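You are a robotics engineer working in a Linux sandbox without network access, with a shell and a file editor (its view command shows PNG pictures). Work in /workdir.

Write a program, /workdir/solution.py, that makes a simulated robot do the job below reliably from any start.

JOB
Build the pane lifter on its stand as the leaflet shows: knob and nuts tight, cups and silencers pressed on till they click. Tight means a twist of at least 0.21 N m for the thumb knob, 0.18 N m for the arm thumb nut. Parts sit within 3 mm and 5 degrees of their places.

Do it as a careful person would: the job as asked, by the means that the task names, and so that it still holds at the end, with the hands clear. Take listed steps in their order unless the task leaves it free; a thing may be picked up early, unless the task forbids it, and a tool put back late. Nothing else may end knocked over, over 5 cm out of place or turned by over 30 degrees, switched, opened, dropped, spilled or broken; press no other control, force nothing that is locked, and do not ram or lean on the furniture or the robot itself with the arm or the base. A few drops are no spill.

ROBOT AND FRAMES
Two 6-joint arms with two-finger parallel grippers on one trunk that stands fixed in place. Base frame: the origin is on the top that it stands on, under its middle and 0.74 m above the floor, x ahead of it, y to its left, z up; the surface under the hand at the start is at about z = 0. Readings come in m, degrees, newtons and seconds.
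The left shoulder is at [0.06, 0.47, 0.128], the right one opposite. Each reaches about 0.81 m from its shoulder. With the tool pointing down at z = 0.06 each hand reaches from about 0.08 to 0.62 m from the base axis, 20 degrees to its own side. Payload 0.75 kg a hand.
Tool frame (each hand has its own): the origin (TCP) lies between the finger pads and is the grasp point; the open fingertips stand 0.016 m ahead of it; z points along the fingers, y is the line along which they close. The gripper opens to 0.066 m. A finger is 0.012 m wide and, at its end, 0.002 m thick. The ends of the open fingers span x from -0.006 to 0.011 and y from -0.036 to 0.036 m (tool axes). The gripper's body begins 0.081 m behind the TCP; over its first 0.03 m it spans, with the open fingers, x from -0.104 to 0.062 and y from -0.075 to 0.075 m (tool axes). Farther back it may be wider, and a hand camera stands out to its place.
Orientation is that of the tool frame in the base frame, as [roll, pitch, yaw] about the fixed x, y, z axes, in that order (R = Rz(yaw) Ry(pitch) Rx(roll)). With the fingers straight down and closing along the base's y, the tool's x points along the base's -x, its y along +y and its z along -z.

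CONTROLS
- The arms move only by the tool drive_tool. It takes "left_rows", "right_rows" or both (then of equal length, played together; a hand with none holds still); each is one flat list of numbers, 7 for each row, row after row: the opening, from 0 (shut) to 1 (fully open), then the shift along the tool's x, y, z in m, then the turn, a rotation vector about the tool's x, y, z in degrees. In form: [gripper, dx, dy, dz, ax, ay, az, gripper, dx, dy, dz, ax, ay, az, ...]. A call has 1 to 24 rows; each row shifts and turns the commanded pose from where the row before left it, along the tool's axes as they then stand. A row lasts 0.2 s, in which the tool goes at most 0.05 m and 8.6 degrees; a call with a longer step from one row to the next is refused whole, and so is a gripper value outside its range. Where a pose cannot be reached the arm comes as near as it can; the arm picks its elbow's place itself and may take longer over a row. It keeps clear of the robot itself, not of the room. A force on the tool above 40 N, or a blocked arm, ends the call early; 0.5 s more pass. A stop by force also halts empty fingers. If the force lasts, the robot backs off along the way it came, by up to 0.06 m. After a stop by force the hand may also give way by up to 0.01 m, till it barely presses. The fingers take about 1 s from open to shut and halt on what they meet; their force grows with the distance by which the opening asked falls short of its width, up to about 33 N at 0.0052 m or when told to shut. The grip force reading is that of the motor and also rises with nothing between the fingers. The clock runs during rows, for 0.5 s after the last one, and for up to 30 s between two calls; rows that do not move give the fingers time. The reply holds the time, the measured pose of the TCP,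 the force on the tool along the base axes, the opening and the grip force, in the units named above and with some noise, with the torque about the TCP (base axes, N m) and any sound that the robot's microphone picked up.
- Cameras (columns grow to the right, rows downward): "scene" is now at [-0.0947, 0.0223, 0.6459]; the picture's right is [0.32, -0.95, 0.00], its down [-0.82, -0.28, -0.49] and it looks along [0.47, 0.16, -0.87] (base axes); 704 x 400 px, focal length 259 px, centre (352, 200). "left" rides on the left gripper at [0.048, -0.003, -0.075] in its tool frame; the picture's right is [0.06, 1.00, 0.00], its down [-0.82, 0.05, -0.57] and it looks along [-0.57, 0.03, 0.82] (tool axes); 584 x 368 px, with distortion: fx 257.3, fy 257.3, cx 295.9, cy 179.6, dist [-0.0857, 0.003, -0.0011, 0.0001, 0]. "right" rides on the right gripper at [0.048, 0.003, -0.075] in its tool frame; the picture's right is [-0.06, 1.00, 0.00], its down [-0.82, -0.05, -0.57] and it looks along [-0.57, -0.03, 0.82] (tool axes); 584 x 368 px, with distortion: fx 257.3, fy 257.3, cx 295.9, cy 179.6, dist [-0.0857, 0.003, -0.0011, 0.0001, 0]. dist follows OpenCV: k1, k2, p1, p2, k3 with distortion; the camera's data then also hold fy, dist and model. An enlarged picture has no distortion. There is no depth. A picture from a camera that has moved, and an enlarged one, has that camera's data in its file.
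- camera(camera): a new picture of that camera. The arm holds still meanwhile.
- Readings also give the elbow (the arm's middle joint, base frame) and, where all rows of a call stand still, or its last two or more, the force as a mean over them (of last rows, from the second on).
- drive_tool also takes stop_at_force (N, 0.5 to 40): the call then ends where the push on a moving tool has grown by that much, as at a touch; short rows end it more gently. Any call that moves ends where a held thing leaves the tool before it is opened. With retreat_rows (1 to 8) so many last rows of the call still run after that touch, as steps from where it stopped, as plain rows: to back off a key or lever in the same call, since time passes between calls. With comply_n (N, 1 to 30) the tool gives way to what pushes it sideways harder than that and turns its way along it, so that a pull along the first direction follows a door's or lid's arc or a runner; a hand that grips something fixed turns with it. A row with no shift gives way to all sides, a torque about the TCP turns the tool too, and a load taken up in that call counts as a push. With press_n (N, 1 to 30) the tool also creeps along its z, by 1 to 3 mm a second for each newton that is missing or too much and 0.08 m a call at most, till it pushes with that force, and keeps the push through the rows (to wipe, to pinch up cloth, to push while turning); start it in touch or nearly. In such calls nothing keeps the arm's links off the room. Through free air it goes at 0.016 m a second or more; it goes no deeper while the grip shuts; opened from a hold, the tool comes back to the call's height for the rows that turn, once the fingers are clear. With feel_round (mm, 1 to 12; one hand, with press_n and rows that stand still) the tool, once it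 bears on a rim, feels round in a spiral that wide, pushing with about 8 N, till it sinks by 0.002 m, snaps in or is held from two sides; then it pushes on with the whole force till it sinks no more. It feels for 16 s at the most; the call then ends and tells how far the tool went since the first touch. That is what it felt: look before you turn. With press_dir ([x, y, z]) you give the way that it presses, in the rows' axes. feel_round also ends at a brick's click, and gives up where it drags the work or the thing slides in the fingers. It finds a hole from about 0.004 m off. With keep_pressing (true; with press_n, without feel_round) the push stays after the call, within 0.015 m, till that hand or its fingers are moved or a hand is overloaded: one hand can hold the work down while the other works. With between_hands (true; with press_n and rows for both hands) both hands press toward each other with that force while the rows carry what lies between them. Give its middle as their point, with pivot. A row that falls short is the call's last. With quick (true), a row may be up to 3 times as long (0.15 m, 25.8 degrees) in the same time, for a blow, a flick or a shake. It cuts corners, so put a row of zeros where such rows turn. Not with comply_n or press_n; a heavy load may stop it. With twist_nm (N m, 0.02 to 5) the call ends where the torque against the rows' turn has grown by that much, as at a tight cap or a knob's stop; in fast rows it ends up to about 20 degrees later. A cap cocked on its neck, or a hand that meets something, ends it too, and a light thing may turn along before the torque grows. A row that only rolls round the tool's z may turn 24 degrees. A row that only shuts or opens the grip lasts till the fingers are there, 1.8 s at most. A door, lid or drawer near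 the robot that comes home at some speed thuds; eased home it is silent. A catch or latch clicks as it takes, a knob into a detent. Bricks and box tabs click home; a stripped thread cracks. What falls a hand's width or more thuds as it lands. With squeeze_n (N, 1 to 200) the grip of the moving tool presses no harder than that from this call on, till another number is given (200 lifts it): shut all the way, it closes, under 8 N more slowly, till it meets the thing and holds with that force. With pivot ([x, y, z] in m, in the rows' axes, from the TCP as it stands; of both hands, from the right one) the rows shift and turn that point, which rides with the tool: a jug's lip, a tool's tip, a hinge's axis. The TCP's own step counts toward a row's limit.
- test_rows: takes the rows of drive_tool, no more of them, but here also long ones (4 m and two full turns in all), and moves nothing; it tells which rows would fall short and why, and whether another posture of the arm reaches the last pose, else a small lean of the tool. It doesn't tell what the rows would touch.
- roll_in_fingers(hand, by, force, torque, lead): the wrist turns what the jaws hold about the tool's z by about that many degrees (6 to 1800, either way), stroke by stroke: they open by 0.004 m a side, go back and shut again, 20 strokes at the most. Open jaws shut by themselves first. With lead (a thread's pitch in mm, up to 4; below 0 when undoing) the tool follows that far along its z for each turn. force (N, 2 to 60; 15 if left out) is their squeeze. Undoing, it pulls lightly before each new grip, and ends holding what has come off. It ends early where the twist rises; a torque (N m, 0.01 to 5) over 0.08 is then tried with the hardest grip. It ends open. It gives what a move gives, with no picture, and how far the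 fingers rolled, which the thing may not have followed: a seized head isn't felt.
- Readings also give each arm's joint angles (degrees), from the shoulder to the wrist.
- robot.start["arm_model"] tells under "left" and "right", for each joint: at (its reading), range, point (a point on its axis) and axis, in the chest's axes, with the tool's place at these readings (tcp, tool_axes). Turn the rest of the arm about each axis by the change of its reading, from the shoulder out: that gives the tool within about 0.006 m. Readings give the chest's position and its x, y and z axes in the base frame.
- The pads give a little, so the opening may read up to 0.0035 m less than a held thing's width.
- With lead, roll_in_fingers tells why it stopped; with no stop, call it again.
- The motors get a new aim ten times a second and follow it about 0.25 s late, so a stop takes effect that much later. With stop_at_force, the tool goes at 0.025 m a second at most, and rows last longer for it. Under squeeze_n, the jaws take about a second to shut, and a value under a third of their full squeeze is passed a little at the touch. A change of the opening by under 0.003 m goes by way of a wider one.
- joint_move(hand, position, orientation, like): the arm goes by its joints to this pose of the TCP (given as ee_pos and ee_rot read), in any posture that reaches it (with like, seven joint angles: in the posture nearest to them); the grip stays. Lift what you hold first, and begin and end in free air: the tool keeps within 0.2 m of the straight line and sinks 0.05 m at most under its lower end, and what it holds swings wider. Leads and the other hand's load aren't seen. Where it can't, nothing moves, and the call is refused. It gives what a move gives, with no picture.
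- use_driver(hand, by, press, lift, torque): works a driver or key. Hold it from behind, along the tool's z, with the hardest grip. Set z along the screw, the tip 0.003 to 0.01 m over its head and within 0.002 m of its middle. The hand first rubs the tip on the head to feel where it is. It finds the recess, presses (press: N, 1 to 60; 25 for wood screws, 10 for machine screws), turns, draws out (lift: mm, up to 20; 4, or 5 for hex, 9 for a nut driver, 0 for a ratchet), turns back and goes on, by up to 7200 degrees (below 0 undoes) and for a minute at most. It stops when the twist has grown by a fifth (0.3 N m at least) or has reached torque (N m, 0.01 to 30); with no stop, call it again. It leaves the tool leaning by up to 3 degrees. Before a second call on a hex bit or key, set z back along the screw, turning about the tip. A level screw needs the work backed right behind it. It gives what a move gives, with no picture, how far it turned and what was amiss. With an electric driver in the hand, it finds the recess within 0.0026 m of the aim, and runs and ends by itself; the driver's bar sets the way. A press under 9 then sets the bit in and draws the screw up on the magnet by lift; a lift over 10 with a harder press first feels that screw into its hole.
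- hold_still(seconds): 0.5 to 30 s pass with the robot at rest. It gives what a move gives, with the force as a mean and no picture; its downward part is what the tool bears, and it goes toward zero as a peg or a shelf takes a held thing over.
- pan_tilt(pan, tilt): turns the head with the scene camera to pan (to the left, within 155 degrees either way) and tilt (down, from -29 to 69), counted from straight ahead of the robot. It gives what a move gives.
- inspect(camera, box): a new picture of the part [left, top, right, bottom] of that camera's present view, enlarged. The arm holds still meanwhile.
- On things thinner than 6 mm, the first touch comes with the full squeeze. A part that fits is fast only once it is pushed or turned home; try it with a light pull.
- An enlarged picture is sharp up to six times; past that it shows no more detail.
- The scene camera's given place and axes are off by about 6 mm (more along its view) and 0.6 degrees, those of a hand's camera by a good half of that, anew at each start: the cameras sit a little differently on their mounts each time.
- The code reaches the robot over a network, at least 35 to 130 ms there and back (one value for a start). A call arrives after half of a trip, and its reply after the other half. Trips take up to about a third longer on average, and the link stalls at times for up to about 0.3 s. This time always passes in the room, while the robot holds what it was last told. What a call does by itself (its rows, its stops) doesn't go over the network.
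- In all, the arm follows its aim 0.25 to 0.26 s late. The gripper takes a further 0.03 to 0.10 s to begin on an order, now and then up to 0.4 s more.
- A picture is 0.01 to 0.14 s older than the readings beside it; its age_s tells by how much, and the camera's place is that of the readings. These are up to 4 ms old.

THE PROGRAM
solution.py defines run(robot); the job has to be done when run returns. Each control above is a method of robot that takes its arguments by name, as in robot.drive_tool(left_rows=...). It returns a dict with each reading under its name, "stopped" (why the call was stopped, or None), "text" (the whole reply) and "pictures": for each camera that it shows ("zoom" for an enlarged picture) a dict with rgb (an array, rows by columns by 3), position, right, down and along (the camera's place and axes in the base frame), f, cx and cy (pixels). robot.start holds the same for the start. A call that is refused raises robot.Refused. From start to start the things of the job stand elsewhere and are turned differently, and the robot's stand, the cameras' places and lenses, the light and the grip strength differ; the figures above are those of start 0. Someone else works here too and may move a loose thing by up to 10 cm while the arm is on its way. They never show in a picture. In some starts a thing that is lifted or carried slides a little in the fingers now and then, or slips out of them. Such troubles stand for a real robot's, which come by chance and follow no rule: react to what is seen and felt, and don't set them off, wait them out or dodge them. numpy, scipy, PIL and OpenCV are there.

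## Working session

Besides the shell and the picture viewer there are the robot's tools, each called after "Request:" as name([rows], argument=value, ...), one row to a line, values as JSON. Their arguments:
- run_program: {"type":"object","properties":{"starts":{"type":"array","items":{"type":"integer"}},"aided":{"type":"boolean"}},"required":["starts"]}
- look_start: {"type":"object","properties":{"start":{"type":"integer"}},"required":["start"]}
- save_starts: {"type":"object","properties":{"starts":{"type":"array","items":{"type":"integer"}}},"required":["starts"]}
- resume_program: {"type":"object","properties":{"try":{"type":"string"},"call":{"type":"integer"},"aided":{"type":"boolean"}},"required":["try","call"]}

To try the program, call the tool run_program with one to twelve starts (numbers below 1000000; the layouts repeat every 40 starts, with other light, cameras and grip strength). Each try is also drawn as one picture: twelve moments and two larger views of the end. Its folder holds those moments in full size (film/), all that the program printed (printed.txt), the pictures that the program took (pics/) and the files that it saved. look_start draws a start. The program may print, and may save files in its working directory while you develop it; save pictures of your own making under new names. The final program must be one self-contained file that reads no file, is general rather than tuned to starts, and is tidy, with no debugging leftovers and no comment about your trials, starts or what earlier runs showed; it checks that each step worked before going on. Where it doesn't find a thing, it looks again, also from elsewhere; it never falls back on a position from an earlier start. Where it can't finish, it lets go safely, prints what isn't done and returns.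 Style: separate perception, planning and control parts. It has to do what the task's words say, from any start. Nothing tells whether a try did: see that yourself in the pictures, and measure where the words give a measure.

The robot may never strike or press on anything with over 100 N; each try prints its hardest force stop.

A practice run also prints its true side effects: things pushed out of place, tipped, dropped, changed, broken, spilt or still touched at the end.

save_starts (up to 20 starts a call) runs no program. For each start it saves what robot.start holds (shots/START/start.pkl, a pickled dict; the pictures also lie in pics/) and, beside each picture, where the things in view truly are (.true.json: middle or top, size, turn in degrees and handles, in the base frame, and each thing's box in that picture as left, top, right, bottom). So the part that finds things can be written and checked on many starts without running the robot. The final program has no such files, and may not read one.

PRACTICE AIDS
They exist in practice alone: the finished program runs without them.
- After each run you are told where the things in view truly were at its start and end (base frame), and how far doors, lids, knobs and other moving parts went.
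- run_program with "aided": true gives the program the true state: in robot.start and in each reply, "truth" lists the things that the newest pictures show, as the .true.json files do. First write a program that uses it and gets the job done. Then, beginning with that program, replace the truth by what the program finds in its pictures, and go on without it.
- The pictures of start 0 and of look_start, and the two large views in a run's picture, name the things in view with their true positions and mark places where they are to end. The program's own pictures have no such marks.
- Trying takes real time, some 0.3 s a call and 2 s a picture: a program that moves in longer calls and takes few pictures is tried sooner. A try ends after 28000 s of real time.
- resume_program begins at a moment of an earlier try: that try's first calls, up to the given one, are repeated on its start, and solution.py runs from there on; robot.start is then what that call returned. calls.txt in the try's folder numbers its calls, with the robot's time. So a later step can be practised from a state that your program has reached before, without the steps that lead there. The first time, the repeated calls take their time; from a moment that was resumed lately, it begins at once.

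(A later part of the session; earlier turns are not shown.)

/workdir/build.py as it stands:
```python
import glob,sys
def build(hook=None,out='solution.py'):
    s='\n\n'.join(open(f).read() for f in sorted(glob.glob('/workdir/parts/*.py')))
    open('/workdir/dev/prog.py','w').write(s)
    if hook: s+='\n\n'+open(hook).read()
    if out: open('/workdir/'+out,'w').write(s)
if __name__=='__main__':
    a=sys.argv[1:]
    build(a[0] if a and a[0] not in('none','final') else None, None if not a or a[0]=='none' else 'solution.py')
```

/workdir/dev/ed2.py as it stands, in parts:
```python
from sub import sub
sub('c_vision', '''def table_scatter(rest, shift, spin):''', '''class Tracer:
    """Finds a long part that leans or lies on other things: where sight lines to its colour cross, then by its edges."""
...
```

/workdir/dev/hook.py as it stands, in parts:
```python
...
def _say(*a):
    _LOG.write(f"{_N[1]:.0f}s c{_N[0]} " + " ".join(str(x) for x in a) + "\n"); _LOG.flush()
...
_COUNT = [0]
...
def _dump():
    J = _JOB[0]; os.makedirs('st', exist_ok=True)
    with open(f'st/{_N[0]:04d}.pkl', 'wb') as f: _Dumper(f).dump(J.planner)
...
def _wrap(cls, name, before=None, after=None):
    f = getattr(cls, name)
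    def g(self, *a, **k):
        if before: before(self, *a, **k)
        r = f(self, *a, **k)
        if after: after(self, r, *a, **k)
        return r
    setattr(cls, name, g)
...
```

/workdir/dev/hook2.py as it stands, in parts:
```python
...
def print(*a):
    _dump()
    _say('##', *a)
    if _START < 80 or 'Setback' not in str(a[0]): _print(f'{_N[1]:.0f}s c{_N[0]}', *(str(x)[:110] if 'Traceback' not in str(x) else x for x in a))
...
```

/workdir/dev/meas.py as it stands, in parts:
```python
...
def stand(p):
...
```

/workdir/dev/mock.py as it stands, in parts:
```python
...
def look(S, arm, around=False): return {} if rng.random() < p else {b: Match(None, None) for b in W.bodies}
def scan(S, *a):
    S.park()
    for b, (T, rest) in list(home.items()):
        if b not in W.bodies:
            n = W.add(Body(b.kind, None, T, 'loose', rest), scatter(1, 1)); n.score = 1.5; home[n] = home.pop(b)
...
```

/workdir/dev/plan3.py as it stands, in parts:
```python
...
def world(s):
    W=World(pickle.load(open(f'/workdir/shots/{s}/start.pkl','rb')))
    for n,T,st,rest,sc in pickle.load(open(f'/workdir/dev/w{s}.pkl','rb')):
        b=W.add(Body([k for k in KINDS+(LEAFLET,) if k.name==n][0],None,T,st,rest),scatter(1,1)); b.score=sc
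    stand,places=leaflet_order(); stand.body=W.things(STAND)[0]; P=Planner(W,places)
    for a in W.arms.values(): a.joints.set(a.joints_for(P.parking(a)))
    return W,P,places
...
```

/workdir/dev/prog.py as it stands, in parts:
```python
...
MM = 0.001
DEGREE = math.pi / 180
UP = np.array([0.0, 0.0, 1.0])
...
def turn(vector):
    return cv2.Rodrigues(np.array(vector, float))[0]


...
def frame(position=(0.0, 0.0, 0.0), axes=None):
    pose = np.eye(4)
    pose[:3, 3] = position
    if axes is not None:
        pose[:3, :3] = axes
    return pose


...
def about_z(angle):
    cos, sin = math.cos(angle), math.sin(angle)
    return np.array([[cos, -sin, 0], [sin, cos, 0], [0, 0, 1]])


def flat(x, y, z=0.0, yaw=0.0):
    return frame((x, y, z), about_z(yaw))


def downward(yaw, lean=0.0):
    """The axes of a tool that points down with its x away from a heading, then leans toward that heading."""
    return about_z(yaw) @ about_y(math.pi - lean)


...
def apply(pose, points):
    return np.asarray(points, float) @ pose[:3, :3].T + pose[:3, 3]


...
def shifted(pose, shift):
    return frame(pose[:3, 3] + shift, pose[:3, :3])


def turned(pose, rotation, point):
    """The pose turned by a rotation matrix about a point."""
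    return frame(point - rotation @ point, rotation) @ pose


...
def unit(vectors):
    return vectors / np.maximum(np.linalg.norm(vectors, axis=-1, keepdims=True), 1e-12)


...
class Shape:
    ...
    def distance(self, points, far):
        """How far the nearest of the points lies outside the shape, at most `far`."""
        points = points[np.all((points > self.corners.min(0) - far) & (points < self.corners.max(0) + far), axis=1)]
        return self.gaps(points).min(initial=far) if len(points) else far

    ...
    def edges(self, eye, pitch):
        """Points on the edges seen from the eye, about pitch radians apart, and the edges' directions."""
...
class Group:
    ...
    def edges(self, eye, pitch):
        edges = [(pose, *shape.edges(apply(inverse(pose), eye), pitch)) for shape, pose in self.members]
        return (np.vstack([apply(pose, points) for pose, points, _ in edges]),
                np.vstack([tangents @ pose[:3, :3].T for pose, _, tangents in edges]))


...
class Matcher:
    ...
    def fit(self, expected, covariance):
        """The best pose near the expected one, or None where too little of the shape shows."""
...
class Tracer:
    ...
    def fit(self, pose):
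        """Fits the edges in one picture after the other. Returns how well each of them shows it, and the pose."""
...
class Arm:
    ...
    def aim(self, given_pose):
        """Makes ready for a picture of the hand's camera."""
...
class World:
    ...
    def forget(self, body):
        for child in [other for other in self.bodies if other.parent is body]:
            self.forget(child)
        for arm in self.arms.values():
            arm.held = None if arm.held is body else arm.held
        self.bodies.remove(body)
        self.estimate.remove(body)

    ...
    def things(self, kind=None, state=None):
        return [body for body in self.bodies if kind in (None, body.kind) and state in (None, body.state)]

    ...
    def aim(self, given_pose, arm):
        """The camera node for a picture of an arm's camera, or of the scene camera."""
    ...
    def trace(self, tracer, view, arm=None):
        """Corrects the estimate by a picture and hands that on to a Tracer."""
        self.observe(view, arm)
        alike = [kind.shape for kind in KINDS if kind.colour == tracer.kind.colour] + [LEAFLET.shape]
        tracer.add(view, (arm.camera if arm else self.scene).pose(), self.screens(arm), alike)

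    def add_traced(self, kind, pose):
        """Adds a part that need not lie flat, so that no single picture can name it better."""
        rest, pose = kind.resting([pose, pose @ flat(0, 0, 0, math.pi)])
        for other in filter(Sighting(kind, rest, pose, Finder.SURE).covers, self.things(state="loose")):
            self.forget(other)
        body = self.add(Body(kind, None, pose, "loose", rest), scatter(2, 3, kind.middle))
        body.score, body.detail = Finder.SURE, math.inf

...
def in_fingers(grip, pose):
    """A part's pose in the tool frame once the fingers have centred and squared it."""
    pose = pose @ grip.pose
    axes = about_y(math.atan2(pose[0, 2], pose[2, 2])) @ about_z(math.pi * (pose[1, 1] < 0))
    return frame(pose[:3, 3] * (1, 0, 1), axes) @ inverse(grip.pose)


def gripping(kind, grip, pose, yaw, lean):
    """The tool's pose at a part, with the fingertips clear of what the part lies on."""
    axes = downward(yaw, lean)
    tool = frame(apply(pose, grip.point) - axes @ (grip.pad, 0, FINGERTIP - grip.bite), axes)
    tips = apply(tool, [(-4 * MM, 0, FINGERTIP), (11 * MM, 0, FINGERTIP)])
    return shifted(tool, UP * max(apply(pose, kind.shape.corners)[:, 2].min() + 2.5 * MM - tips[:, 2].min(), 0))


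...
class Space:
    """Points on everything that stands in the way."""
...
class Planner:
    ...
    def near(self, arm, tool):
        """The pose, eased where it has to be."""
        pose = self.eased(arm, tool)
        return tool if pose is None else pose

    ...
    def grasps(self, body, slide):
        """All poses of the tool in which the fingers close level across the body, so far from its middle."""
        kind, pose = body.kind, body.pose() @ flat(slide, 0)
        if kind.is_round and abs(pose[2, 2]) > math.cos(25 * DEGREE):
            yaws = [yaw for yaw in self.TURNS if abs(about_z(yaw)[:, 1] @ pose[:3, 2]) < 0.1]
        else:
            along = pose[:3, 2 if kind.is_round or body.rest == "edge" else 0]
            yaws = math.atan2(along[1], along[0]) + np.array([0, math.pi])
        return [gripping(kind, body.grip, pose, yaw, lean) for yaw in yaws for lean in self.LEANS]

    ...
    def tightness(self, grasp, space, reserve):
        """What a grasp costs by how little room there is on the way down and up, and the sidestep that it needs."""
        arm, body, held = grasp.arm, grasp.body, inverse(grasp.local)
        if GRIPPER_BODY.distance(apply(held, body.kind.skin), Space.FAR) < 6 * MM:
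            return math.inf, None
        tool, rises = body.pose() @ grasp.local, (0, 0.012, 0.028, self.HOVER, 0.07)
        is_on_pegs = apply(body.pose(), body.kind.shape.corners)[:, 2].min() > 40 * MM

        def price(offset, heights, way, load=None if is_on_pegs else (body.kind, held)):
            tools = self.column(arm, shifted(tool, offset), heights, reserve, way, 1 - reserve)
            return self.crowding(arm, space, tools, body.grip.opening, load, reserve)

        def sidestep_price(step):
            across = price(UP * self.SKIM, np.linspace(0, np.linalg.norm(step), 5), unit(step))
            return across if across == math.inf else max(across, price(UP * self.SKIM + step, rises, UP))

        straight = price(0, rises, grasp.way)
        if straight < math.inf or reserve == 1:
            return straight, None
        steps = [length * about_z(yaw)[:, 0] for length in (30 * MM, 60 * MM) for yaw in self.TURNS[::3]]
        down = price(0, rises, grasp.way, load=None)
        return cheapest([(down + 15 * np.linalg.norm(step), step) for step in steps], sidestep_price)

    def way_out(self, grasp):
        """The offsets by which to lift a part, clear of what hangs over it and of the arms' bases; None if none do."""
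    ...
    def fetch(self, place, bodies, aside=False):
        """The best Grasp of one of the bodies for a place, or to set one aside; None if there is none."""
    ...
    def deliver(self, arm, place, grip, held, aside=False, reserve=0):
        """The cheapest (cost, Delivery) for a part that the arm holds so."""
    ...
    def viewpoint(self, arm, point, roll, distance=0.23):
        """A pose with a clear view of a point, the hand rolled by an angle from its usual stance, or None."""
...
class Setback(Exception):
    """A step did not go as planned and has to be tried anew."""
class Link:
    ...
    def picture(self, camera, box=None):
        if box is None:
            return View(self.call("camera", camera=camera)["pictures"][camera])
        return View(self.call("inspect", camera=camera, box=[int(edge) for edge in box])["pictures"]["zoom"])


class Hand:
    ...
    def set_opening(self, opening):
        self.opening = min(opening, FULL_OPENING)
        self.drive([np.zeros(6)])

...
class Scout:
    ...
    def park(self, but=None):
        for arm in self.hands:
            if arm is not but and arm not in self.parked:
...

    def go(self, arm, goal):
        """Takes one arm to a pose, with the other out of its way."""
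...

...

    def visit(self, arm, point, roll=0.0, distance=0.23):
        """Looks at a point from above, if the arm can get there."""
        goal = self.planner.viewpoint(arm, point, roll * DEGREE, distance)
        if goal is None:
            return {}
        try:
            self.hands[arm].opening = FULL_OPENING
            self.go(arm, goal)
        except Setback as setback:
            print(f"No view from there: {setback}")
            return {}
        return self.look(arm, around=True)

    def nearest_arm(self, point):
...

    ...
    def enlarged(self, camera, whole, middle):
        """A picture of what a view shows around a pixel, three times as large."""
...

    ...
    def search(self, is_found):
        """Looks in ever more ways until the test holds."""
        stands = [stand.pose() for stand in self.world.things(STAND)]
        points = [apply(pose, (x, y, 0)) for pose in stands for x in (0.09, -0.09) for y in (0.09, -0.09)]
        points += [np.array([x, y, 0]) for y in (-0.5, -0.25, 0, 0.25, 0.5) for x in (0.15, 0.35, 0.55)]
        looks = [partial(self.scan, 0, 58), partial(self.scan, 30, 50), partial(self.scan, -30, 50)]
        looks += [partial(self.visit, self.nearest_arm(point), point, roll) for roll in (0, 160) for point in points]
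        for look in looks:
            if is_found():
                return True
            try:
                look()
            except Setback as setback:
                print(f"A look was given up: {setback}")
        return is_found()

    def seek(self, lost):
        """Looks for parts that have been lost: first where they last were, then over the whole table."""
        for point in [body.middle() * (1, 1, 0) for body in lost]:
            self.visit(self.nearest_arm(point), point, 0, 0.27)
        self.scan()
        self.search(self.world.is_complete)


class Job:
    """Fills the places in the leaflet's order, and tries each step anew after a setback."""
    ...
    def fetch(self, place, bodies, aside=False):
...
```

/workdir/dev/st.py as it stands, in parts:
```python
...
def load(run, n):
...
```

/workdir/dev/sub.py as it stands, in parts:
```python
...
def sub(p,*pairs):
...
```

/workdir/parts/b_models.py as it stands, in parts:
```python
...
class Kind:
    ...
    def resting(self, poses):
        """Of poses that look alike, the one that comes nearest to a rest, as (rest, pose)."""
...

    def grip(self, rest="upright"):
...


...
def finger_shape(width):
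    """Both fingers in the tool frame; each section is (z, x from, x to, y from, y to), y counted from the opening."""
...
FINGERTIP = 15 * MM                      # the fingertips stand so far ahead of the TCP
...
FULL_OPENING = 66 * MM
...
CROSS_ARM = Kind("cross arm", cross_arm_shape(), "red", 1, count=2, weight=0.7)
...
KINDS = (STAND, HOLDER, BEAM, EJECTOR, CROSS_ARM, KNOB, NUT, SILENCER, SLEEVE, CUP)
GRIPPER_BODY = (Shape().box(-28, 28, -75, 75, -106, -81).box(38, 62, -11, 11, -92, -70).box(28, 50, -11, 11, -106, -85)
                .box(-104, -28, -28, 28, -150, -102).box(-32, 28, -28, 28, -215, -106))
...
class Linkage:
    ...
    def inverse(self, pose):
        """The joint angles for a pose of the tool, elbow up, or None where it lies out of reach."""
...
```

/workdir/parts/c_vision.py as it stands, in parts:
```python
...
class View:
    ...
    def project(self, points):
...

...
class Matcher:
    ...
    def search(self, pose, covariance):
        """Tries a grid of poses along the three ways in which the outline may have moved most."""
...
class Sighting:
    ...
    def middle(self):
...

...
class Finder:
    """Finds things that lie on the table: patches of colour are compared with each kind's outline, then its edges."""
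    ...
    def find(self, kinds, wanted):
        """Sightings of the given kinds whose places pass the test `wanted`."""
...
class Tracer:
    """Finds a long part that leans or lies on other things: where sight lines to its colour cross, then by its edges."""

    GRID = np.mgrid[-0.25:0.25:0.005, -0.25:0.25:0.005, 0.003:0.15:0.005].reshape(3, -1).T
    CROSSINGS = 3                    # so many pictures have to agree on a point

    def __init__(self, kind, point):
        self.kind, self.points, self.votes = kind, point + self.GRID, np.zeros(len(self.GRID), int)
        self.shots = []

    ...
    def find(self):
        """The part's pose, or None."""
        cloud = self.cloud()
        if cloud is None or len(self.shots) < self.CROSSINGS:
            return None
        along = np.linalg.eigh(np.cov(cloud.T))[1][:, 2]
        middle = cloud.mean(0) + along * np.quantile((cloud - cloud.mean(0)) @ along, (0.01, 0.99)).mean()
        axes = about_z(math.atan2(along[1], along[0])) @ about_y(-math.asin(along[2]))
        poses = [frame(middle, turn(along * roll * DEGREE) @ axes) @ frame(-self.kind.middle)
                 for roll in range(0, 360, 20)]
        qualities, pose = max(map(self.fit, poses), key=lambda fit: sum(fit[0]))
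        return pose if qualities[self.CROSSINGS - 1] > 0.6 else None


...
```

```bash
cd /workdir; cat dev/sub.py; cat > dev/ed3.py <<'EOF'
from sub import sub
sub('c_vision', '''    """Finds a long part that leans or lies on other things: where sight lines to its colour cross, then by its edges."""''',
 '''    """Finds a long part that leans or lies on other things: where sight lines to its colour meet, then by its edges."""''')
sub('c_vision', "qualities[self.CROSSINGS - 1] > 0.6 else", "qualities[self.CROSSINGS - 1] > 0.7 else")
sub('e_plan', '''    """The tool's pose at a part, with the fingertips clear of what the part lies on."""
    axes = downward(yaw, lean)
    tool = frame(apply(pose, grip.point) - axes @ (grip.pad, 0, FINGERTIP - grip.bite), axes)
    tips = apply(tool, [(-4 * MM, 0, FINGERTIP), (11 * MM, 0, FINGERTIP)])
''', '''    """The tool's pose at a part, canted if that is, with the fingertips clear of what the part lies on."""
    axes, across = downward(yaw, lean), (pose @ grip.pose)[:3, 1]
    if not kind.is_round and abs(across[2]) > 0.2:
        axes = turn(np.cross(axes[:, 1], across * np.sign(across @ axes[:, 1]))) @ axes
    tool = frame(apply(pose, grip.point) - axes @ (grip.pad, 0, FINGERTIP - grip.bite), axes)
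    tips = apply(tool, [(x * MM, y * grip.opening / 2, FINGERTIP) for x in (-4, 11) for y in (-1, 1)])
''')
sub('e_plan', '''        """All poses of the tool in which the fingers close level across the body, so far from its middle."""''',
 '''        """All poses of the tool in which the fingers close across the body, so far from its middle."""''')
sub('e_plan', '''        if GRIPPER_BODY.distance(apply(held, body.kind.skin), Space.FAR) < 6 * MM:
            return math.inf, None
''', '''        skin = apply(held, body.kind.skin)
        is_brushed = not body.kind.is_round and finger_shape(body.grip.opening).distance(skin, Space.FAR) < 1 * MM
        if is_brushed or GRIPPER_BODY.distance(skin, Space.FAR) < 6 * MM:
            return math.inf, None
''')
sub('g_job', '''    def visit(self, arm, point, roll=0.0, distance=0.23):
        """Looks at a point from above, if the arm can get there."""
        goal = self.planner.viewpoint(arm, point, roll * DEGREE, distance)
        if goal is None:
            return {}
        try:
            self.hands[arm].opening = FULL_OPENING
            self.go(arm, goal)
        except Setback as setback:
            print(f"No view from there: {setback}")
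            return {}
        return self.look(arm, around=True)
''', '''    def face(self, arm, point, roll, distance):
        """Brings the hand's camera above a point. False if the arm cannot get there."""
        goal = self.planner.viewpoint(arm, point, roll * DEGREE, distance)
        if goal is None:
            return False
        try:
            self.hands[arm].opening = FULL_OPENING
            self.go(arm, goal)
        except Setback as setback:
            print(f"No view from there: {setback}")
            return False
        return True

    def visit(self, arm, point, roll=0.0, distance=0.23):
        return self.look(arm, around=True) if self.face(arm, point, roll, distance) else {}

    def circle(self, kind, point):
        """Looks from several sides for a missing long part, which may lean or lie on other things near a point."""
        if kind.is_round or len(self.world.things(kind)) >= kind.count:
            return
        self.park()
        tracer, whole = Tracer(kind, point), self.link.picture("scene")
        self.world.trace(tracer, self.enlarged("scene", whole, whole.project(apply(inverse(whole.given_pose), point))))
        for roll, arm in ((roll, arm) for roll in (0, 90, -90, 160) for arm in self.hands):
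            cloud = tracer.cloud()
            if cloud is None and len(tracer.shots) >= tracer.CROSSINGS:
                return
            if self.face(arm, point if cloud is None else cloud.mean(0), roll, 0.25):
                self.world.trace(tracer, self.link.picture(arm.side), arm)
        pose = tracer.find()
        if pose is not None:
            self.world.add_traced(kind, pose)
''')
sub('g_job', '''        looks += [partial(self.visit, self.nearest_arm(point), point, roll) for roll in (0, 160) for point in points]
''', '''        looks += [partial(self.visit, self.nearest_arm(point), point, roll) for roll in (0, 160) for point in points]
        looks += [partial(self.circle, kind, pose[:3, 3]) for pose in stands for kind in KINDS]
''')
sub('g_job', '''        for point in [body.middle() * (1, 1, 0) for body in lost]:
            self.visit(self.nearest_arm(point), point, 0, 0.27)
        self.scan()
        self.search(self.world.is_complete)
''', '''        points = [body.middle() * (1, 1, 0) for body in lost]
        for point in points:
            self.visit(self.nearest_arm(point), point, 0, 0.27)
        self.scan()
        for kind, point in ((body.kind, point) for body, point in zip(lost, points) if not body.kind.is_round):
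            for body in self.world.things(kind, "loose"):
                if body.score < Finder.SURE and np.linalg.norm(body.middle() - point) < 0.2:
                    self.world.forget(body)
            self.circle(kind, point)
        self.search(self.world.is_complete)
''')
EOF
cd dev && python3 ed3.py; cd ..; python3 build.py none; awk 'length>120{print FILENAME": "FNR}' parts/*.py; cat dev/mock.py | head -120; grep -n "SURE" parts/c_vision.py; sed -n 150,185p parts/b_models.py
```

```text
def _p(p): return '/workdir/parts/'+p+('' if p.endswith('.py') else '.py')
def sub(p,*pairs):
    p=_p(p); s=open(p).read()
    for a,b in zip(pairs[::2],pairs[1::2]):
        assert a in s,a
        s=s.replace(a,b)
    open(p,'w').write(s)
def between(p,a,b,new):
    p=_p(p); s=open(p).read(); i=s.index(a); j=s.index(b,i) if b else len(s)
    open(p,'w').write(s[:i]+new+s[j:])
"""smoke test of the job layer: ideal arms, no pictures, random faults"""
import sys, pickle, time, os
exec(open('/workdir/dev/prog.py').read())
s, p = sys.argv[1], float(sys.argv[2]); rng = np.random.default_rng(int(sys.argv[3]) if len(sys.argv) > 3 else 0)
class Fake:
    class Refused(Exception): pass
    def __init__(f):
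        f.start = pickle.load(open(f'/workdir/shots/{s}/start.pkl', 'rb')); f.cmd = {}; f.q = {}; f.w = {}; f.strokes = 0; f.floor = None; f.t = 0
    def setup(f):
        for a in W.arms.values(): f.cmd[a.side] = a.linkage.forward(a.readings); f.q[a.side] = a.readings.copy(); f.w[a.side] = 0.066
    def settle(f, side):
        a = W.arms[side]; q = a.linkage.inverse(f.cmd[side])
        if q is None: print('UNREACHABLE'); return
        q = q - Hand.SAG * a.linkage.weight(q); w = q - f.q[side]; play = Hand.PLAY + Hand.PLAY_PER_LOAD * np.abs(a.linkage.weight(q))
        q = f.q[side] + np.sign(w) * np.maximum(np.abs(w) - play, 0); T = a.linkage.forward(q)
        if f.floor is not None and a.held:
            h = (T @ a.held.local)[2, 3]
            if h < f.floor: q = a.linkage.inverse(shifted(T, UP * (f.floor - h)))
        f.q[side] = q
    def reply(f, stopped=None, heard=None):
        r = dict(stopped=stopped, heard=heard, time=f.t); f.t += 1
        for side, a in W.arms.items():
            T = a.linkage.forward(f.q[side])
            if a.held and rng.random() < p / 10: f.w[side] = 0.0; r['stopped'] = 'the held thing left the tool'; lost.append(a.held)
            r.update({side + '_ee_pos': T[:3, 3], side + '_ee_rot': Rotation.from_matrix(T[:3, :3]).as_euler('xyz', degrees=True), side + '_joint angles': a.linkage.to_readings(f.q[side]), side + '_gripper_width': f.w[side], side + '_ft_force': [0, 0, 0]})
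            if a.held and a.held.kind in (CUP, SILENCER) and rng.random() < 0.3: r['heard'] = 'snap'
        if rng.random() < p / 20: r['stopped'] = 'force'
        return r
    def joint_move(f, hand, position, orientation, like):
        f.cmd[hand] = frame(position, Rotation.from_euler('xyz', orientation, degrees=True).as_matrix()); f.settle(hand); return f.reply()
    def drive_tool(f, left_rows=None, right_rows=None, twist_nm=None):
        side = 'left' if left_rows else 'right'; rows = np.reshape(left_rows or right_rows, (-1, 7)); a = W.arms[side]
        assert len(rows) <= 24 and np.all(np.linalg.norm(rows[:, 1:4], axis=1) <= 0.05) and 0 <= rows[:, 0].min() and rows[:, 0].max() <= 1
        for r in rows:
            assert np.linalg.norm(r[4:]) <= (24 if not r[1:6].any() else 8.6), r
            f.cmd[side] = f.cmd[side] @ nudge(np.r_[r[1:4], np.radians(r[4:])])
        if len(rows) == 24 and np.abs(rows[:, 1:4]).max() < 0.005 and rng.random() < 0.6: f.floor = None
        f.settle(side)
        if rows[-1, 0] > 0: f.w[side] = rows[-1, 0] * 0.066
        elif not a.held:
            near = [b for b in W.bodies if b.kind.count and np.linalg.norm(apply(b.pose(), b.grip.point) - apply(a.tool(), UP * 0.01)) < 0.02]
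            f.w[side] = min(near, key=lambda b: np.linalg.norm(apply(b.pose(), b.grip.point) - a.tool()[:3, 3])).grip.width if near else 0.0
        if twist_nm:
            f.strokes += 1
            if f.strokes % 3 == 0:
                f.cmd[side] = f.cmd[side] @ flat(0, 0, 0, -1); f.settle(side); return f.reply('the torque grew')
        return f.reply()
    def pan_tilt(f, **k): return f.reply()
F = Fake(); lost = []
init = Job.__init__
def _init(J, robot):
    global W, JOB
    init(J, robot); W = J.world; JOB = J; F.setup()
    for n, T, st, rest, sc in pickle.load(open(f'/workdir/dev/w{s}.pkl', 'rb')):
        b = W.add(Body([k for k in KINDS + (LEAFLET,) if k.name == n][0], None, T, st, rest), scatter(1, 1)); b.score = sc; home[b] = (T, rest)
home = {}
Job.__init__ = _init
def look(S, arm, around=False): return {} if rng.random() < p else {b: Match(None, None) for b in W.bodies}
def scan(S, *a):
    S.park()
    for b, (T, rest) in list(home.items()):
        if b not in W.bodies:
            n = W.add(Body(b.kind, None, T, 'loose', rest), scatter(1, 1)); n.score = 1.5; home[n] = home.pop(b)
World.observe = lambda W, v, arm=None: look(None, arm); Link.picture = lambda *a: None; World.refind = lambda *a: None; Scout.look = look; Scout.scan = scan; Scout.calibrate = Scout.read_label = lambda *a: None; Hand.twist = lambda H: rng.random()
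ent = Job.enter
def enter(J, arm, d, entry, end, enough):
    F.floor = d.place.seat()[2, 3] + entry if rng.random() < 0.4 else None
    try: ent(J, arm, d, entry, end, enough)
    finally: F.floor = None
Job.enter = enter; Job.is_fast = lambda J, a: rng.random() < 0.7
conf = Job.confirm
def confirm(J, a, pl): conf(J, a, pl); print('done', pl.name, end='; ')
Job.confirm = confirm
t = time.time(); run(F); print(time.time() - t, F.t)
266:    SURE, LIKELY = 1.33, 1.05
360:            if best.score > self.SURE:
377:                if sighting.score > self.SURE:

STUD, PORT, POST = 97.5, 41.1, 60.0      # mm from the middle: the beam's studs, the ejector's ports, an arm's posts
BLACK, METAL, WHITE = (-9.0, -0.75), (-0.9, 0.5), (-0.3, 9.0)
LETTERING = (38 * MM, 6 * MM)            # the length and height of a label's text
FINGERTIP = 15 * MM                      # the fingertips stand so far ahead of the TCP
FINGER_GAP = 12 * MM                     # by so much the fingers open wider than a part
FULL_OPENING = 66 * MM

STAND = Kind("stand", stand_shape(), "neutral", 1, BLACK)
LEAFLET = Kind("leaflet", leaflet_shape(), "neutral", 8, WHITE)
HOLDER = Kind("holder", Shape().box(-45, 45, -15, 15, 0, 12), "neutral", 1, BLACK)
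BEAM = Kind("main beam", beam_shape(), "neutral", 1, METAL, count=1, weight=1.5)
EJECTOR = Kind("ejector", ejector_shape(), "blue", 1, count=1, weight=1.0, label="EJECTOR")
CROSS_ARM = Kind("cross arm", cross_arm_shape(), "red", 1, count=2, weight=0.7)
KNOB = Kind("thumb knob", thumb_shape(15.9, 18.7, 9.6, 7.4, 4.3), "neutral", 1, BLACK, count=1, is_round=True)
NUT = Kind("thumb nut", thumb_shape(12.85, 16, 8.3, 6.9, 3.4), "neutral", 1, METAL, count=2, is_round=True)
SILENCER = Kind("silencer", silencer_shape(), "neutral", 1, WHITE, count=2, is_round=True)
SLEEVE = Kind("sleeve", sleeve_shape(), "yellow", 1, count=4, is_round=True)
CUP = Kind("suction cup", cup_shape(), "neutral", 4, BLACK, count=4, is_round=True)

BEAM.may_rest(lying=90).held("upright", 6, 3.5, 32).held("lying", 25, 4, 12, spill=("upright", 50))
EJECTOR.may_rest(lying=90, edge=90, inverted=180).held("upright", 10, 4, 32)
EJECTOR.held("lying", 25, 4, 22, spill=("upright", 42))
CROSS_ARM.may_rest(lying=90, inverted=180).held("upright", 8, 2, 24).held("lying", 18, 3, 12, spill=("upright", 40))
CROSS_ARM.held("inverted", 45, 3, 24, spill=("lying", 140))
KNOB.may_rest(lying=51, edge=90, inverted=180).held("upright", 12, 3, 30.5, pad=1.5)
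NUT.may_rest(lying=56, edge=90, inverted=180).held("upright", 11, 3, 24.5, pad=1.5)
SILENCER.may_rest(lying=90, inverted=180).held("upright", 17, 3, 15.5)
SLEEVE.may_rest(lying=90).held("upright", 12, 3, 17)
CUP.may_rest(lying=71, inverted=180).held("upright", 30, 20, 34.5).held("inverted", 26, 2, 19.5, spill=("lying", 110))
KINDS = (STAND, HOLDER, BEAM, EJECTOR, CROSS_ARM, KNOB, NUT, SILENCER, SLEEVE, CUP)

GRIPPER_BODY = (Shape().box(-28, 28, -75, 75, -106, -81).box(38, 62, -11, 11, -92, -70).box(28, 50, -11, 11, -106, -85)
                .box(-104, -28, -28, 28, -150, -102).box(-32, 28, -28, 28, -215, -106))
POLE = Kind("pole", Shape().cone(0, 0, 0, 16, 54).cone(0, 0, 16, 60, 42).hull(
    [(x + dx, dy, z) for x, z in ((0, 60), (-230, 400)) for dx in (-30, 30) for dy in (-30, 30)]), "neutral", 3)
```

```bash
cd /workdir; sed -n 235,410p parts/c_vision.py; cat dev/rp.py
```

```text
@dataclass
class Sighting:
    kind: Kind
    rest: str
    pose: np.ndarray          # in the base frame
    score: float
    match: Match = None

    def middle(self):
        return apply(self.pose, self.kind.middle)

    def shows(self, body):
        """Whether it is a known body, lying much as that was thought to."""
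        gaps = self.kind.shape.gaps(apply(inverse(self.pose) @ body.pose(), body.kind.skin))
        return (self.kind, self.rest) == (body.kind, body.rest) and gaps.max() < 7 * MM

    def covers(self, body):
        """Whether it takes the room of a known body."""
        return any(kind.shape.gaps(apply(inverse(pose), points)).min() < -1 * MM for kind, pose, points in (
            (self.kind, self.pose, apply(body.pose(), body.kind.core)),
            (body.kind, body.pose(), apply(self.pose, self.kind.core))))


def ranked(sightings):
    return sorted(sightings, key=lambda sighting: -sighting.score)


class Finder:
    """Finds things that lie on the table: patches of colour are compared with each kind's outline, then its edges."""

    SURE, LIKELY = 1.33, 1.05

    def __init__(self, view, camera, screens, complete):
        self.view, self.camera, self.screens = view, camera, screens
        self.complete = complete          # the kinds of which no part is missing: a further one is less likely
        self.to_camera = inverse(camera)
        self.taken = np.zeros(view.size[::-1], np.uint8)
        for shape, pose, _ in screens:
            view.paint(self.taken, shape.solids, pose)

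    def masks(self):
        """The masks of each colour. Dark things are also taken alone, and parted where they only touch."""
        free = cv2.dilate(self.taken, np.ones((3, 3), np.uint8)) == 0
        neutral, dark = self.view.colours["neutral"], self.view.dark
        pixel = self.camera[2, 3] / self.view.focal / max(-self.camera[2, 2], 0.5)
        masks = [(colour, mask, 0) for colour, mask in self.view.colours.items()]
        masks += [("neutral", neutral & ~dark, 0), ("neutral", neutral & dark, 0), ("neutral", neutral & dark, 20 * MM),
                  ("yellow", self.view.colours["yellow"], 12 * MM)]
        for colour, mask, neck in masks:
            disc = cv2.getStructuringElement(cv2.MORPH_ELLIPSE, (int(np.clip(neck / pixel / 2, 1, 20)) * 2 + 1,) * 2)
            yield colour, cv2.morphologyEx((mask & free).astype(np.uint8), cv2.MORPH_OPEN, disc)

    def patches(self):
        """Connected patches of one colour with table around them, as (colour, corner, mask)."""
        for colour, mask in self.masks():
            _, labels, boxes, _ = cv2.connectedComponentsWithStats(mask)
            for label, (left, top, width, height, area) in enumerate(boxes[1:], 1):
                low, high = np.array([left, top]), np.array([left + width, top + height])
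                if area < 40 or low.min() < 1 or np.any(high >= self.view.size):
                    continue
                border = max(width, height) // 2 + 4
                low, high = np.maximum(low - border, 0), high + border
                window = np.s_[low[1]:high[1], low[0]:high[0]]
                patch = (labels[window] == label).astype(np.uint8)
                contours = cv2.findContours(patch, cv2.RETR_EXTERNAL, cv2.CHAIN_APPROX_SIMPLE)[0]
                cv2.drawContours(patch, contours, -1, 1, cv2.FILLED)
                around = cv2.dilate(patch, np.ones((9, 9), np.uint8)) > patch
                if self.view.table[window][around].mean() > 0.3 and self.taken[window][patch > 0].mean() < 0.5:
                    yield colour, low, patch

    def overlap(self, kind, pose, corner, patch):
        """How well the kind's outline covers the patch. Its bare metal may mirror the table, so that does not count."""
        pose = self.to_camera @ pose
        painted = self.view.paint(np.zeros_like(patch), kind.shape.solids[:kind.painted], pose, corner)
        bare = self.view.paint(np.zeros_like(patch), kind.shape.solids[kind.painted:], pose, corner) & patch
        return ((painted | bare) & patch).sum() / (painted | patch).sum()

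    def outlines(self, kind, rest, corner, patch):
        """The kind laid on the patch in all turns, resting that way; those that cover it best come first."""
        pixels = np.argwhere(patch)[:, ::-1] + corner
        middle = apply(kind.rests[rest], kind.middle)
        spots = self.view.on_level(self.camera, pixels[::len(pixels) // 200 + 1], middle[2])
        size = math.sqrt(len(pixels)) / self.view.focal * np.linalg.norm(spots.mean(0) - self.camera[:3, 3])
        if not 0.4 < size / kind.radius < 2.6:
            return []
        way = np.linalg.eigh(np.cov(spots[:, :2].T))[1][:, 1]
        upright = abs(kind.rests[rest][2, 2]) > 0.99
        turns = np.arange(1 if upright and kind.is_round else 6 if upright else 12) * math.pi / 6
        turns = turns + math.atan2(way[1], way[0])
        if kind is STAND:
            turns = wrap(turns, math.pi)      # its label faces the robot
        poses = [flat(*spots.mean(0)[:2], 0, yaw) @ kind.rests[rest] for yaw in turns]
        return ranked(Sighting(kind, rest, pose, self.overlap(kind, pose, corner, patch)) for pose in poses)

    def confirm(self, sighting, corner, patch):
        """Fits the sighting's edges and scores it by outline, edges and brightness."""
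        kind = sighting.kind
        pixel = np.linalg.norm(sighting.pose[:3, 3] - self.camera[:3, 3]) / self.view.focal / MM
        slack = pixel + 0.06 * kind.radius / MM
        covariance = table_scatter(kind.rests[sighting.rest], (slack, slack, 0.3), (0.5, 0.5, 6))
        sighting.match = Matcher(self.view, kind.shape, self.screens).fit(self.to_camera @ sighting.pose, covariance)
        if sighting.match is None:
            sighting.score = 0
            return sighting
        sighting.pose = self.camera @ sighting.match.pose
        sighting.score = (sighting.match.quality + 0.6 * self.overlap(kind, sighting.pose, corner, patch)
                          + 0.12 * (sighting.rest == "upright") - 0.15 * (kind in self.complete))
        return sighting

    def name(self, kinds, corner, patch):
        """The best sighting for a patch. Other rests, then other turns, are tried only while nothing fits it well."""
        shade = np.median(self.view.shade[tuple((np.argwhere(patch) + corner[::-1]).T)])
        kinds = [kind for kind in kinds if kind.shade[0] - 0.15 < shade < kind.shade[1] + 0.15]

        def rounds():
            yield ranked(guess for kind in kinds for guess in self.outlines(kind, "upright", corner, patch)[:1])
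            tipped = [self.outlines(kind, rest, corner, patch) for kind in kinds for rest in list(kind.rests)[1:]]
            yield ranked(guess for turns in tipped for guess in turns[:2])[:9]
            yield ranked(guess for turns in tipped for guess in turns
                         if guess.kind.is_round and guess.kind not in self.complete and guess.match is None)[:24]

        best = Sighting(None, None, None, 0.0)
        for guesses in rounds():
            best = ranked([best] + [self.confirm(guess, corner, patch) for guess in guesses if guess.score > 0.45])[0]
            if best.score > self.SURE:
                break
        return best

    def find(self, kinds, wanted):
        """Sightings of the given kinds whose places pass the test `wanted`."""
        found, unsure = [], []

        def claim(sighting):
            outline = self.view.paint(np.zeros_like(self.taken), sighting.kind.shape.solids, sighting.match.pose)
            if self.taken[outline > 0].mean() < 0.4:
                self.taken |= outline
                found.append(sighting)

        for colour, corner, patch in self.patches():
            if wanted(self.view.on_level(self.camera, np.argwhere(patch).mean(0)[::-1] + corner, 10 * MM)[0]):
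                sighting = self.name([kind for kind in kinds if kind.colour == colour], corner, patch)
                if sighting.score > self.SURE:
                    claim(sighting)
                elif sighting.score > self.LIKELY:
                    unsure.append(sighting)
        for sighting in ranked(unsure):
            claim(sighting)
        return found

    def find_leaflet(self):
        """Tries places for the leaflet's foot, which has paper above it and table before and beside it."""
        along = np.linspace(-0.195, 0.195, 12)
        on_paper = [(0.006, y, 0.012) for y in along] + [(0.015, y, 0.03) for y in (-0.2, 0.2)] * 2
        on_table = [(-0.012, y, 0) for y in along] + [(x, y, 0) for x in (0.005, 0.015, 0.025) for y in (-0.23, 0.23)]
        paper = self.view.colours["neutral"] & (self.view.shade > -0.2)
        places = np.mgrid[0.2:0.8:0.01, -0.45:0.45:0.01, 0:1].reshape(3, -1).T
        best = Sighting(LEAFLET, "upright", np.eye(4), 0.0)
        for yaw in np.arange(-24, 25, 3) * DEGREE:
            votes = []
            for marks, mask in ((on_paper, paper), (on_table, self.view.table)):
                pixels = self.view.project(apply(self.to_camera, places[:, None] + apply(flat(0, 0, 0, yaw), marks)))
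                pixels = np.clip(np.round(pixels).astype(int), 0, self.view.size - 1)
                votes.append(mask[pixels[..., 1], pixels[..., 0]].mean(1))
            scores = votes[0] * votes[1]
            if scores.max() > best.score:
                best.pose, best.score = flat(*places[scores.argmax()], yaw), scores.max()
        if best.score > 0.6:
            covariance = scatter(np.array([8, 8, 0.5]), np.array([0.5, 3, 2]))
            best.match = Matcher(self.view, LEAFLET.shape, self.screens).fit(self.to_camera @ best.pose, covariance)
        if best.match is None:
            return []
        best.pose = self.camera @ best.match.pose
        return [best]


from st import *
class Stop(Exception): pass
def pics(run):
    d = f'/workdir/runs/{run}'
    ns = [int(l.split()[0]) for l in open(d + '/calls.txt') if l.split()[-1] in ('camera', 'inspect')]
    fs = sorted(glob.glob(d + '/pics/*.png'), key=lambda f: int(os.path.basename(f).split('_')[0]))[3:]
    return list(zip(ns, fs))
def setarm(W, f, p):
    side = f.split('_')[-1][:-4]; a = W.arms.get(side)
    if a: a.joints.set(a.linkage.inverse(camera_pose(p) @ inverse(a.mount))); a.width = 0.066
    return a
def begin(run):
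    Q = pics(run)
    class R:
        class Refused(Exception): pass
        start = dict(calls('047_start200')[0][3], pictures={s: raw(f'/workdir/runs/047_start200/pics/000_{s}.png') for s in ('left', 'right', 'scene')})
    J = Job(R()); J.scout.travel = lambda *a: None; J.link.move = lambda *a, **k: None
    def picture(camera, box=None):
        n, f = Q.pop(0); p = raw(f); assert box is not None or camera in f, (n, f, camera); setarm(J.world, f, p); return View(p)
    J.link.picture = picture
    def fill(p): raise Stop
    J.fill = fill
    try: J.work()
    except Stop: pass
    return J, Q
class D(pickle.Pickler):
    def persistent_id(s, o):
        if isinstance(o, Kind): return ('kind', o.name)
        if isinstance(o, type) and getattr(prog, o.__name__, None) is o: return ('class', o.__name__)
```

```bash
cd /workdir/dev; export OMP_NUM_THREADS=1; cat > w8.py <<'EOF'
from st import *
import time
P=load('048_start225',400); W=P.world; b=W.bodies[-1]
print(b.kind.name,b.rest,b.middle()*1000,np.degrees(np.arcsin(b.pose()[2,:3])))
place=[p for p in P.places if p.kind is CROSS_ARM and not p.is_done][0]
t=time.time(); g=P.fetch(place,[b]); print(time.time()-t)
if g:
    T=b.pose()@g.local; print(g.arm.side,T[:3,3]*1000,T[:3,:3]*100,g.way, P.way_out(g))
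    held=in_fingers(b.grip,inverse(g.local)); c,d=P.deliver(g.arm,place,b.grip,held); print(c,d.rest,d.spills,d.place,d.pose[:3,3]*1000)
# all rolls and pitches
base=b.pose().copy(); mid=b.middle()
for roll in range(0,360,30):
    pose=turned(base,turn(base[:3,0]*roll*DEGREE),mid)
    b.rest,b.local=CROSS_ARM.resting([pose,pose@flat(0,0,0,math.pi)])
    g=P.fetch(place,[b])
    if g:
        T=b.pose()@g.local; held=in_fingers(b.grip,inverse(g.local)); c,d=P.deliver(g.arm,place,b.grip,held)
        print(roll,b.rest,g.arm.side,'lean %.0f cant %.0f'%(np.degrees(np.arccos(-T[2,2])),np.degrees(np.arcsin(T[2,1]))),'%.1f'%c,d.rest,d.spills,d.place and d.place.name)
    else: print(roll,b.rest,None)
EOF
python3 w8.py
```

```text
cross arm lying [364.  136.9  49.1] [32.  57.5 -5.1]
0.6002962589263916
left [375.6 133.   62.8] [[-80.5  36.9 -46.5]
 [ 32.   92.9  18.5]
 [ 50.   -0.  -86.6]] [0. 0. 1.] [array([0., 0., 0.])]
2.3447293150405453 upright True None [140.   43.7   7.7]
0 lying left lean 30 cant -0 2.3 upright True None
30 lying left lean 34 cant -28 2.5 upright True None
60 inverted None
90 inverted left lean 30 cant 0 6.0 lying True None
120 inverted left lean 44 cant -28 6.0 lying True None
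150 lying None
180 lying left lean 30 cant -0 2.4 upright True None
210 lying left lean 34 cant -28 2.4 upright True None
240 upright left lean 26 cant -20 0.3 upright False right cross arm
270 upright left lean 30 cant 0 0.4 upright False right cross arm
300 upright left lean 44 cant -28 0.3 upright False right cross arm
330 lying left lean 26 cant 20 2.5 upright True None
```

```bash
cd /workdir/dev; export OMP_NUM_THREADS=1; sed -i 's/Scout.calibrate = Scout.read_label = lambda/Scout.calibrate = Scout.read_label = Scout.circle = lambda/' mock.py; (timeout 500 python3 mock.py 3 0 | tail -3 | cut -c1-600) & (timeout 500 python3 mock.py 12 0.05 1 | tail -4 | cut -c1-400); wait
```

```text
done main beam; done ejector; done thumb knob; done left cross arm; done right cross arm; done left thumb nut; done right thumb nut; done left silencer; done right silencer; done far left sleeve; done near left sleeve; done far right sleeve; done near right sleeve; done far left cup; done near left cup; done far right cup; done near right cup; The pane lifter is built.
29.30365777015686 697
done left thumb nut; done right thumb nut; done left silencer; done right silencer; done far left sleeve; Setback: the sleeve is not as it was seen
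Setback: the sleeve cannot be made out in the fingers
done near left sleeve; done far right sleeve; done near right sleeve; done far left cup; done near left cup; done far right cup; done near right cup; The pane lifter is built.
30.628628253936768 615
```

```bash
cd /workdir; cat >> dev/hook.py <<'EOF'
if 140 <= _START < 160:
    _ODDS = {}; _mount = Job.mount
    def _drop_on(J, arm, d):
        if arm.held.kind is not CROSS_ARM or _COUNT[0] >= 3 or (_COUNT[0] == 1 and d.place.name == 'left cross arm'): return _mount(J, arm, d)
        _COUNT[0] += 1
        seat = d.place.seat(); inward = unit((J.stand.pose() - seat)[:3, 3] * (1, 1, 0)); across = np.cross(UP, inward)
        off = inward * _RNG.uniform(-0.01, 0.06) + across * _RNG.uniform(-0.045, 0.045)
        tool = shifted(J.aim(arm, d, d.place.entries[0] + 35 * MM), off); tool = J.planner.near(arm, turned(tool, about_z(_RNG.uniform(-0.5, 0.5)), tool[:3, 3]))
        J.scout.go(arm, tool); _say('INJECT', off * 1000)
        J.hands[arm].set_opening(arm.width + 0.02); J.hands[arm].set_opening(0)
        raise Setback('dropped on purpose')
    Job.mount = _drop_on
def _tf(T, r):
    c = T.cloud(); _say('TRACED', T.kind.name, len(T.shots), None if c is None else (len(c), c.mean(0) * 1000), None if r is None else (apply(r, T.kind.middle) * 1000, np.degrees(np.arcsin(r[2, :3])), np.array(T.fit(r)[0]) * 100))
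_wrap(Tracer, 'find', after=_tf)
_wrap(Tracer, '__init__', before=lambda T, k, p: (_say('CIRCLE', k.name, p * 1000), _dump()))
EOF
python3 build.py dev/hook.py; ls runs | sed 's/.*start//' | sort -n | uniq | awk '$1>=140 && $1<160' | tr '\n' ' '
```

```text
(no output)
```

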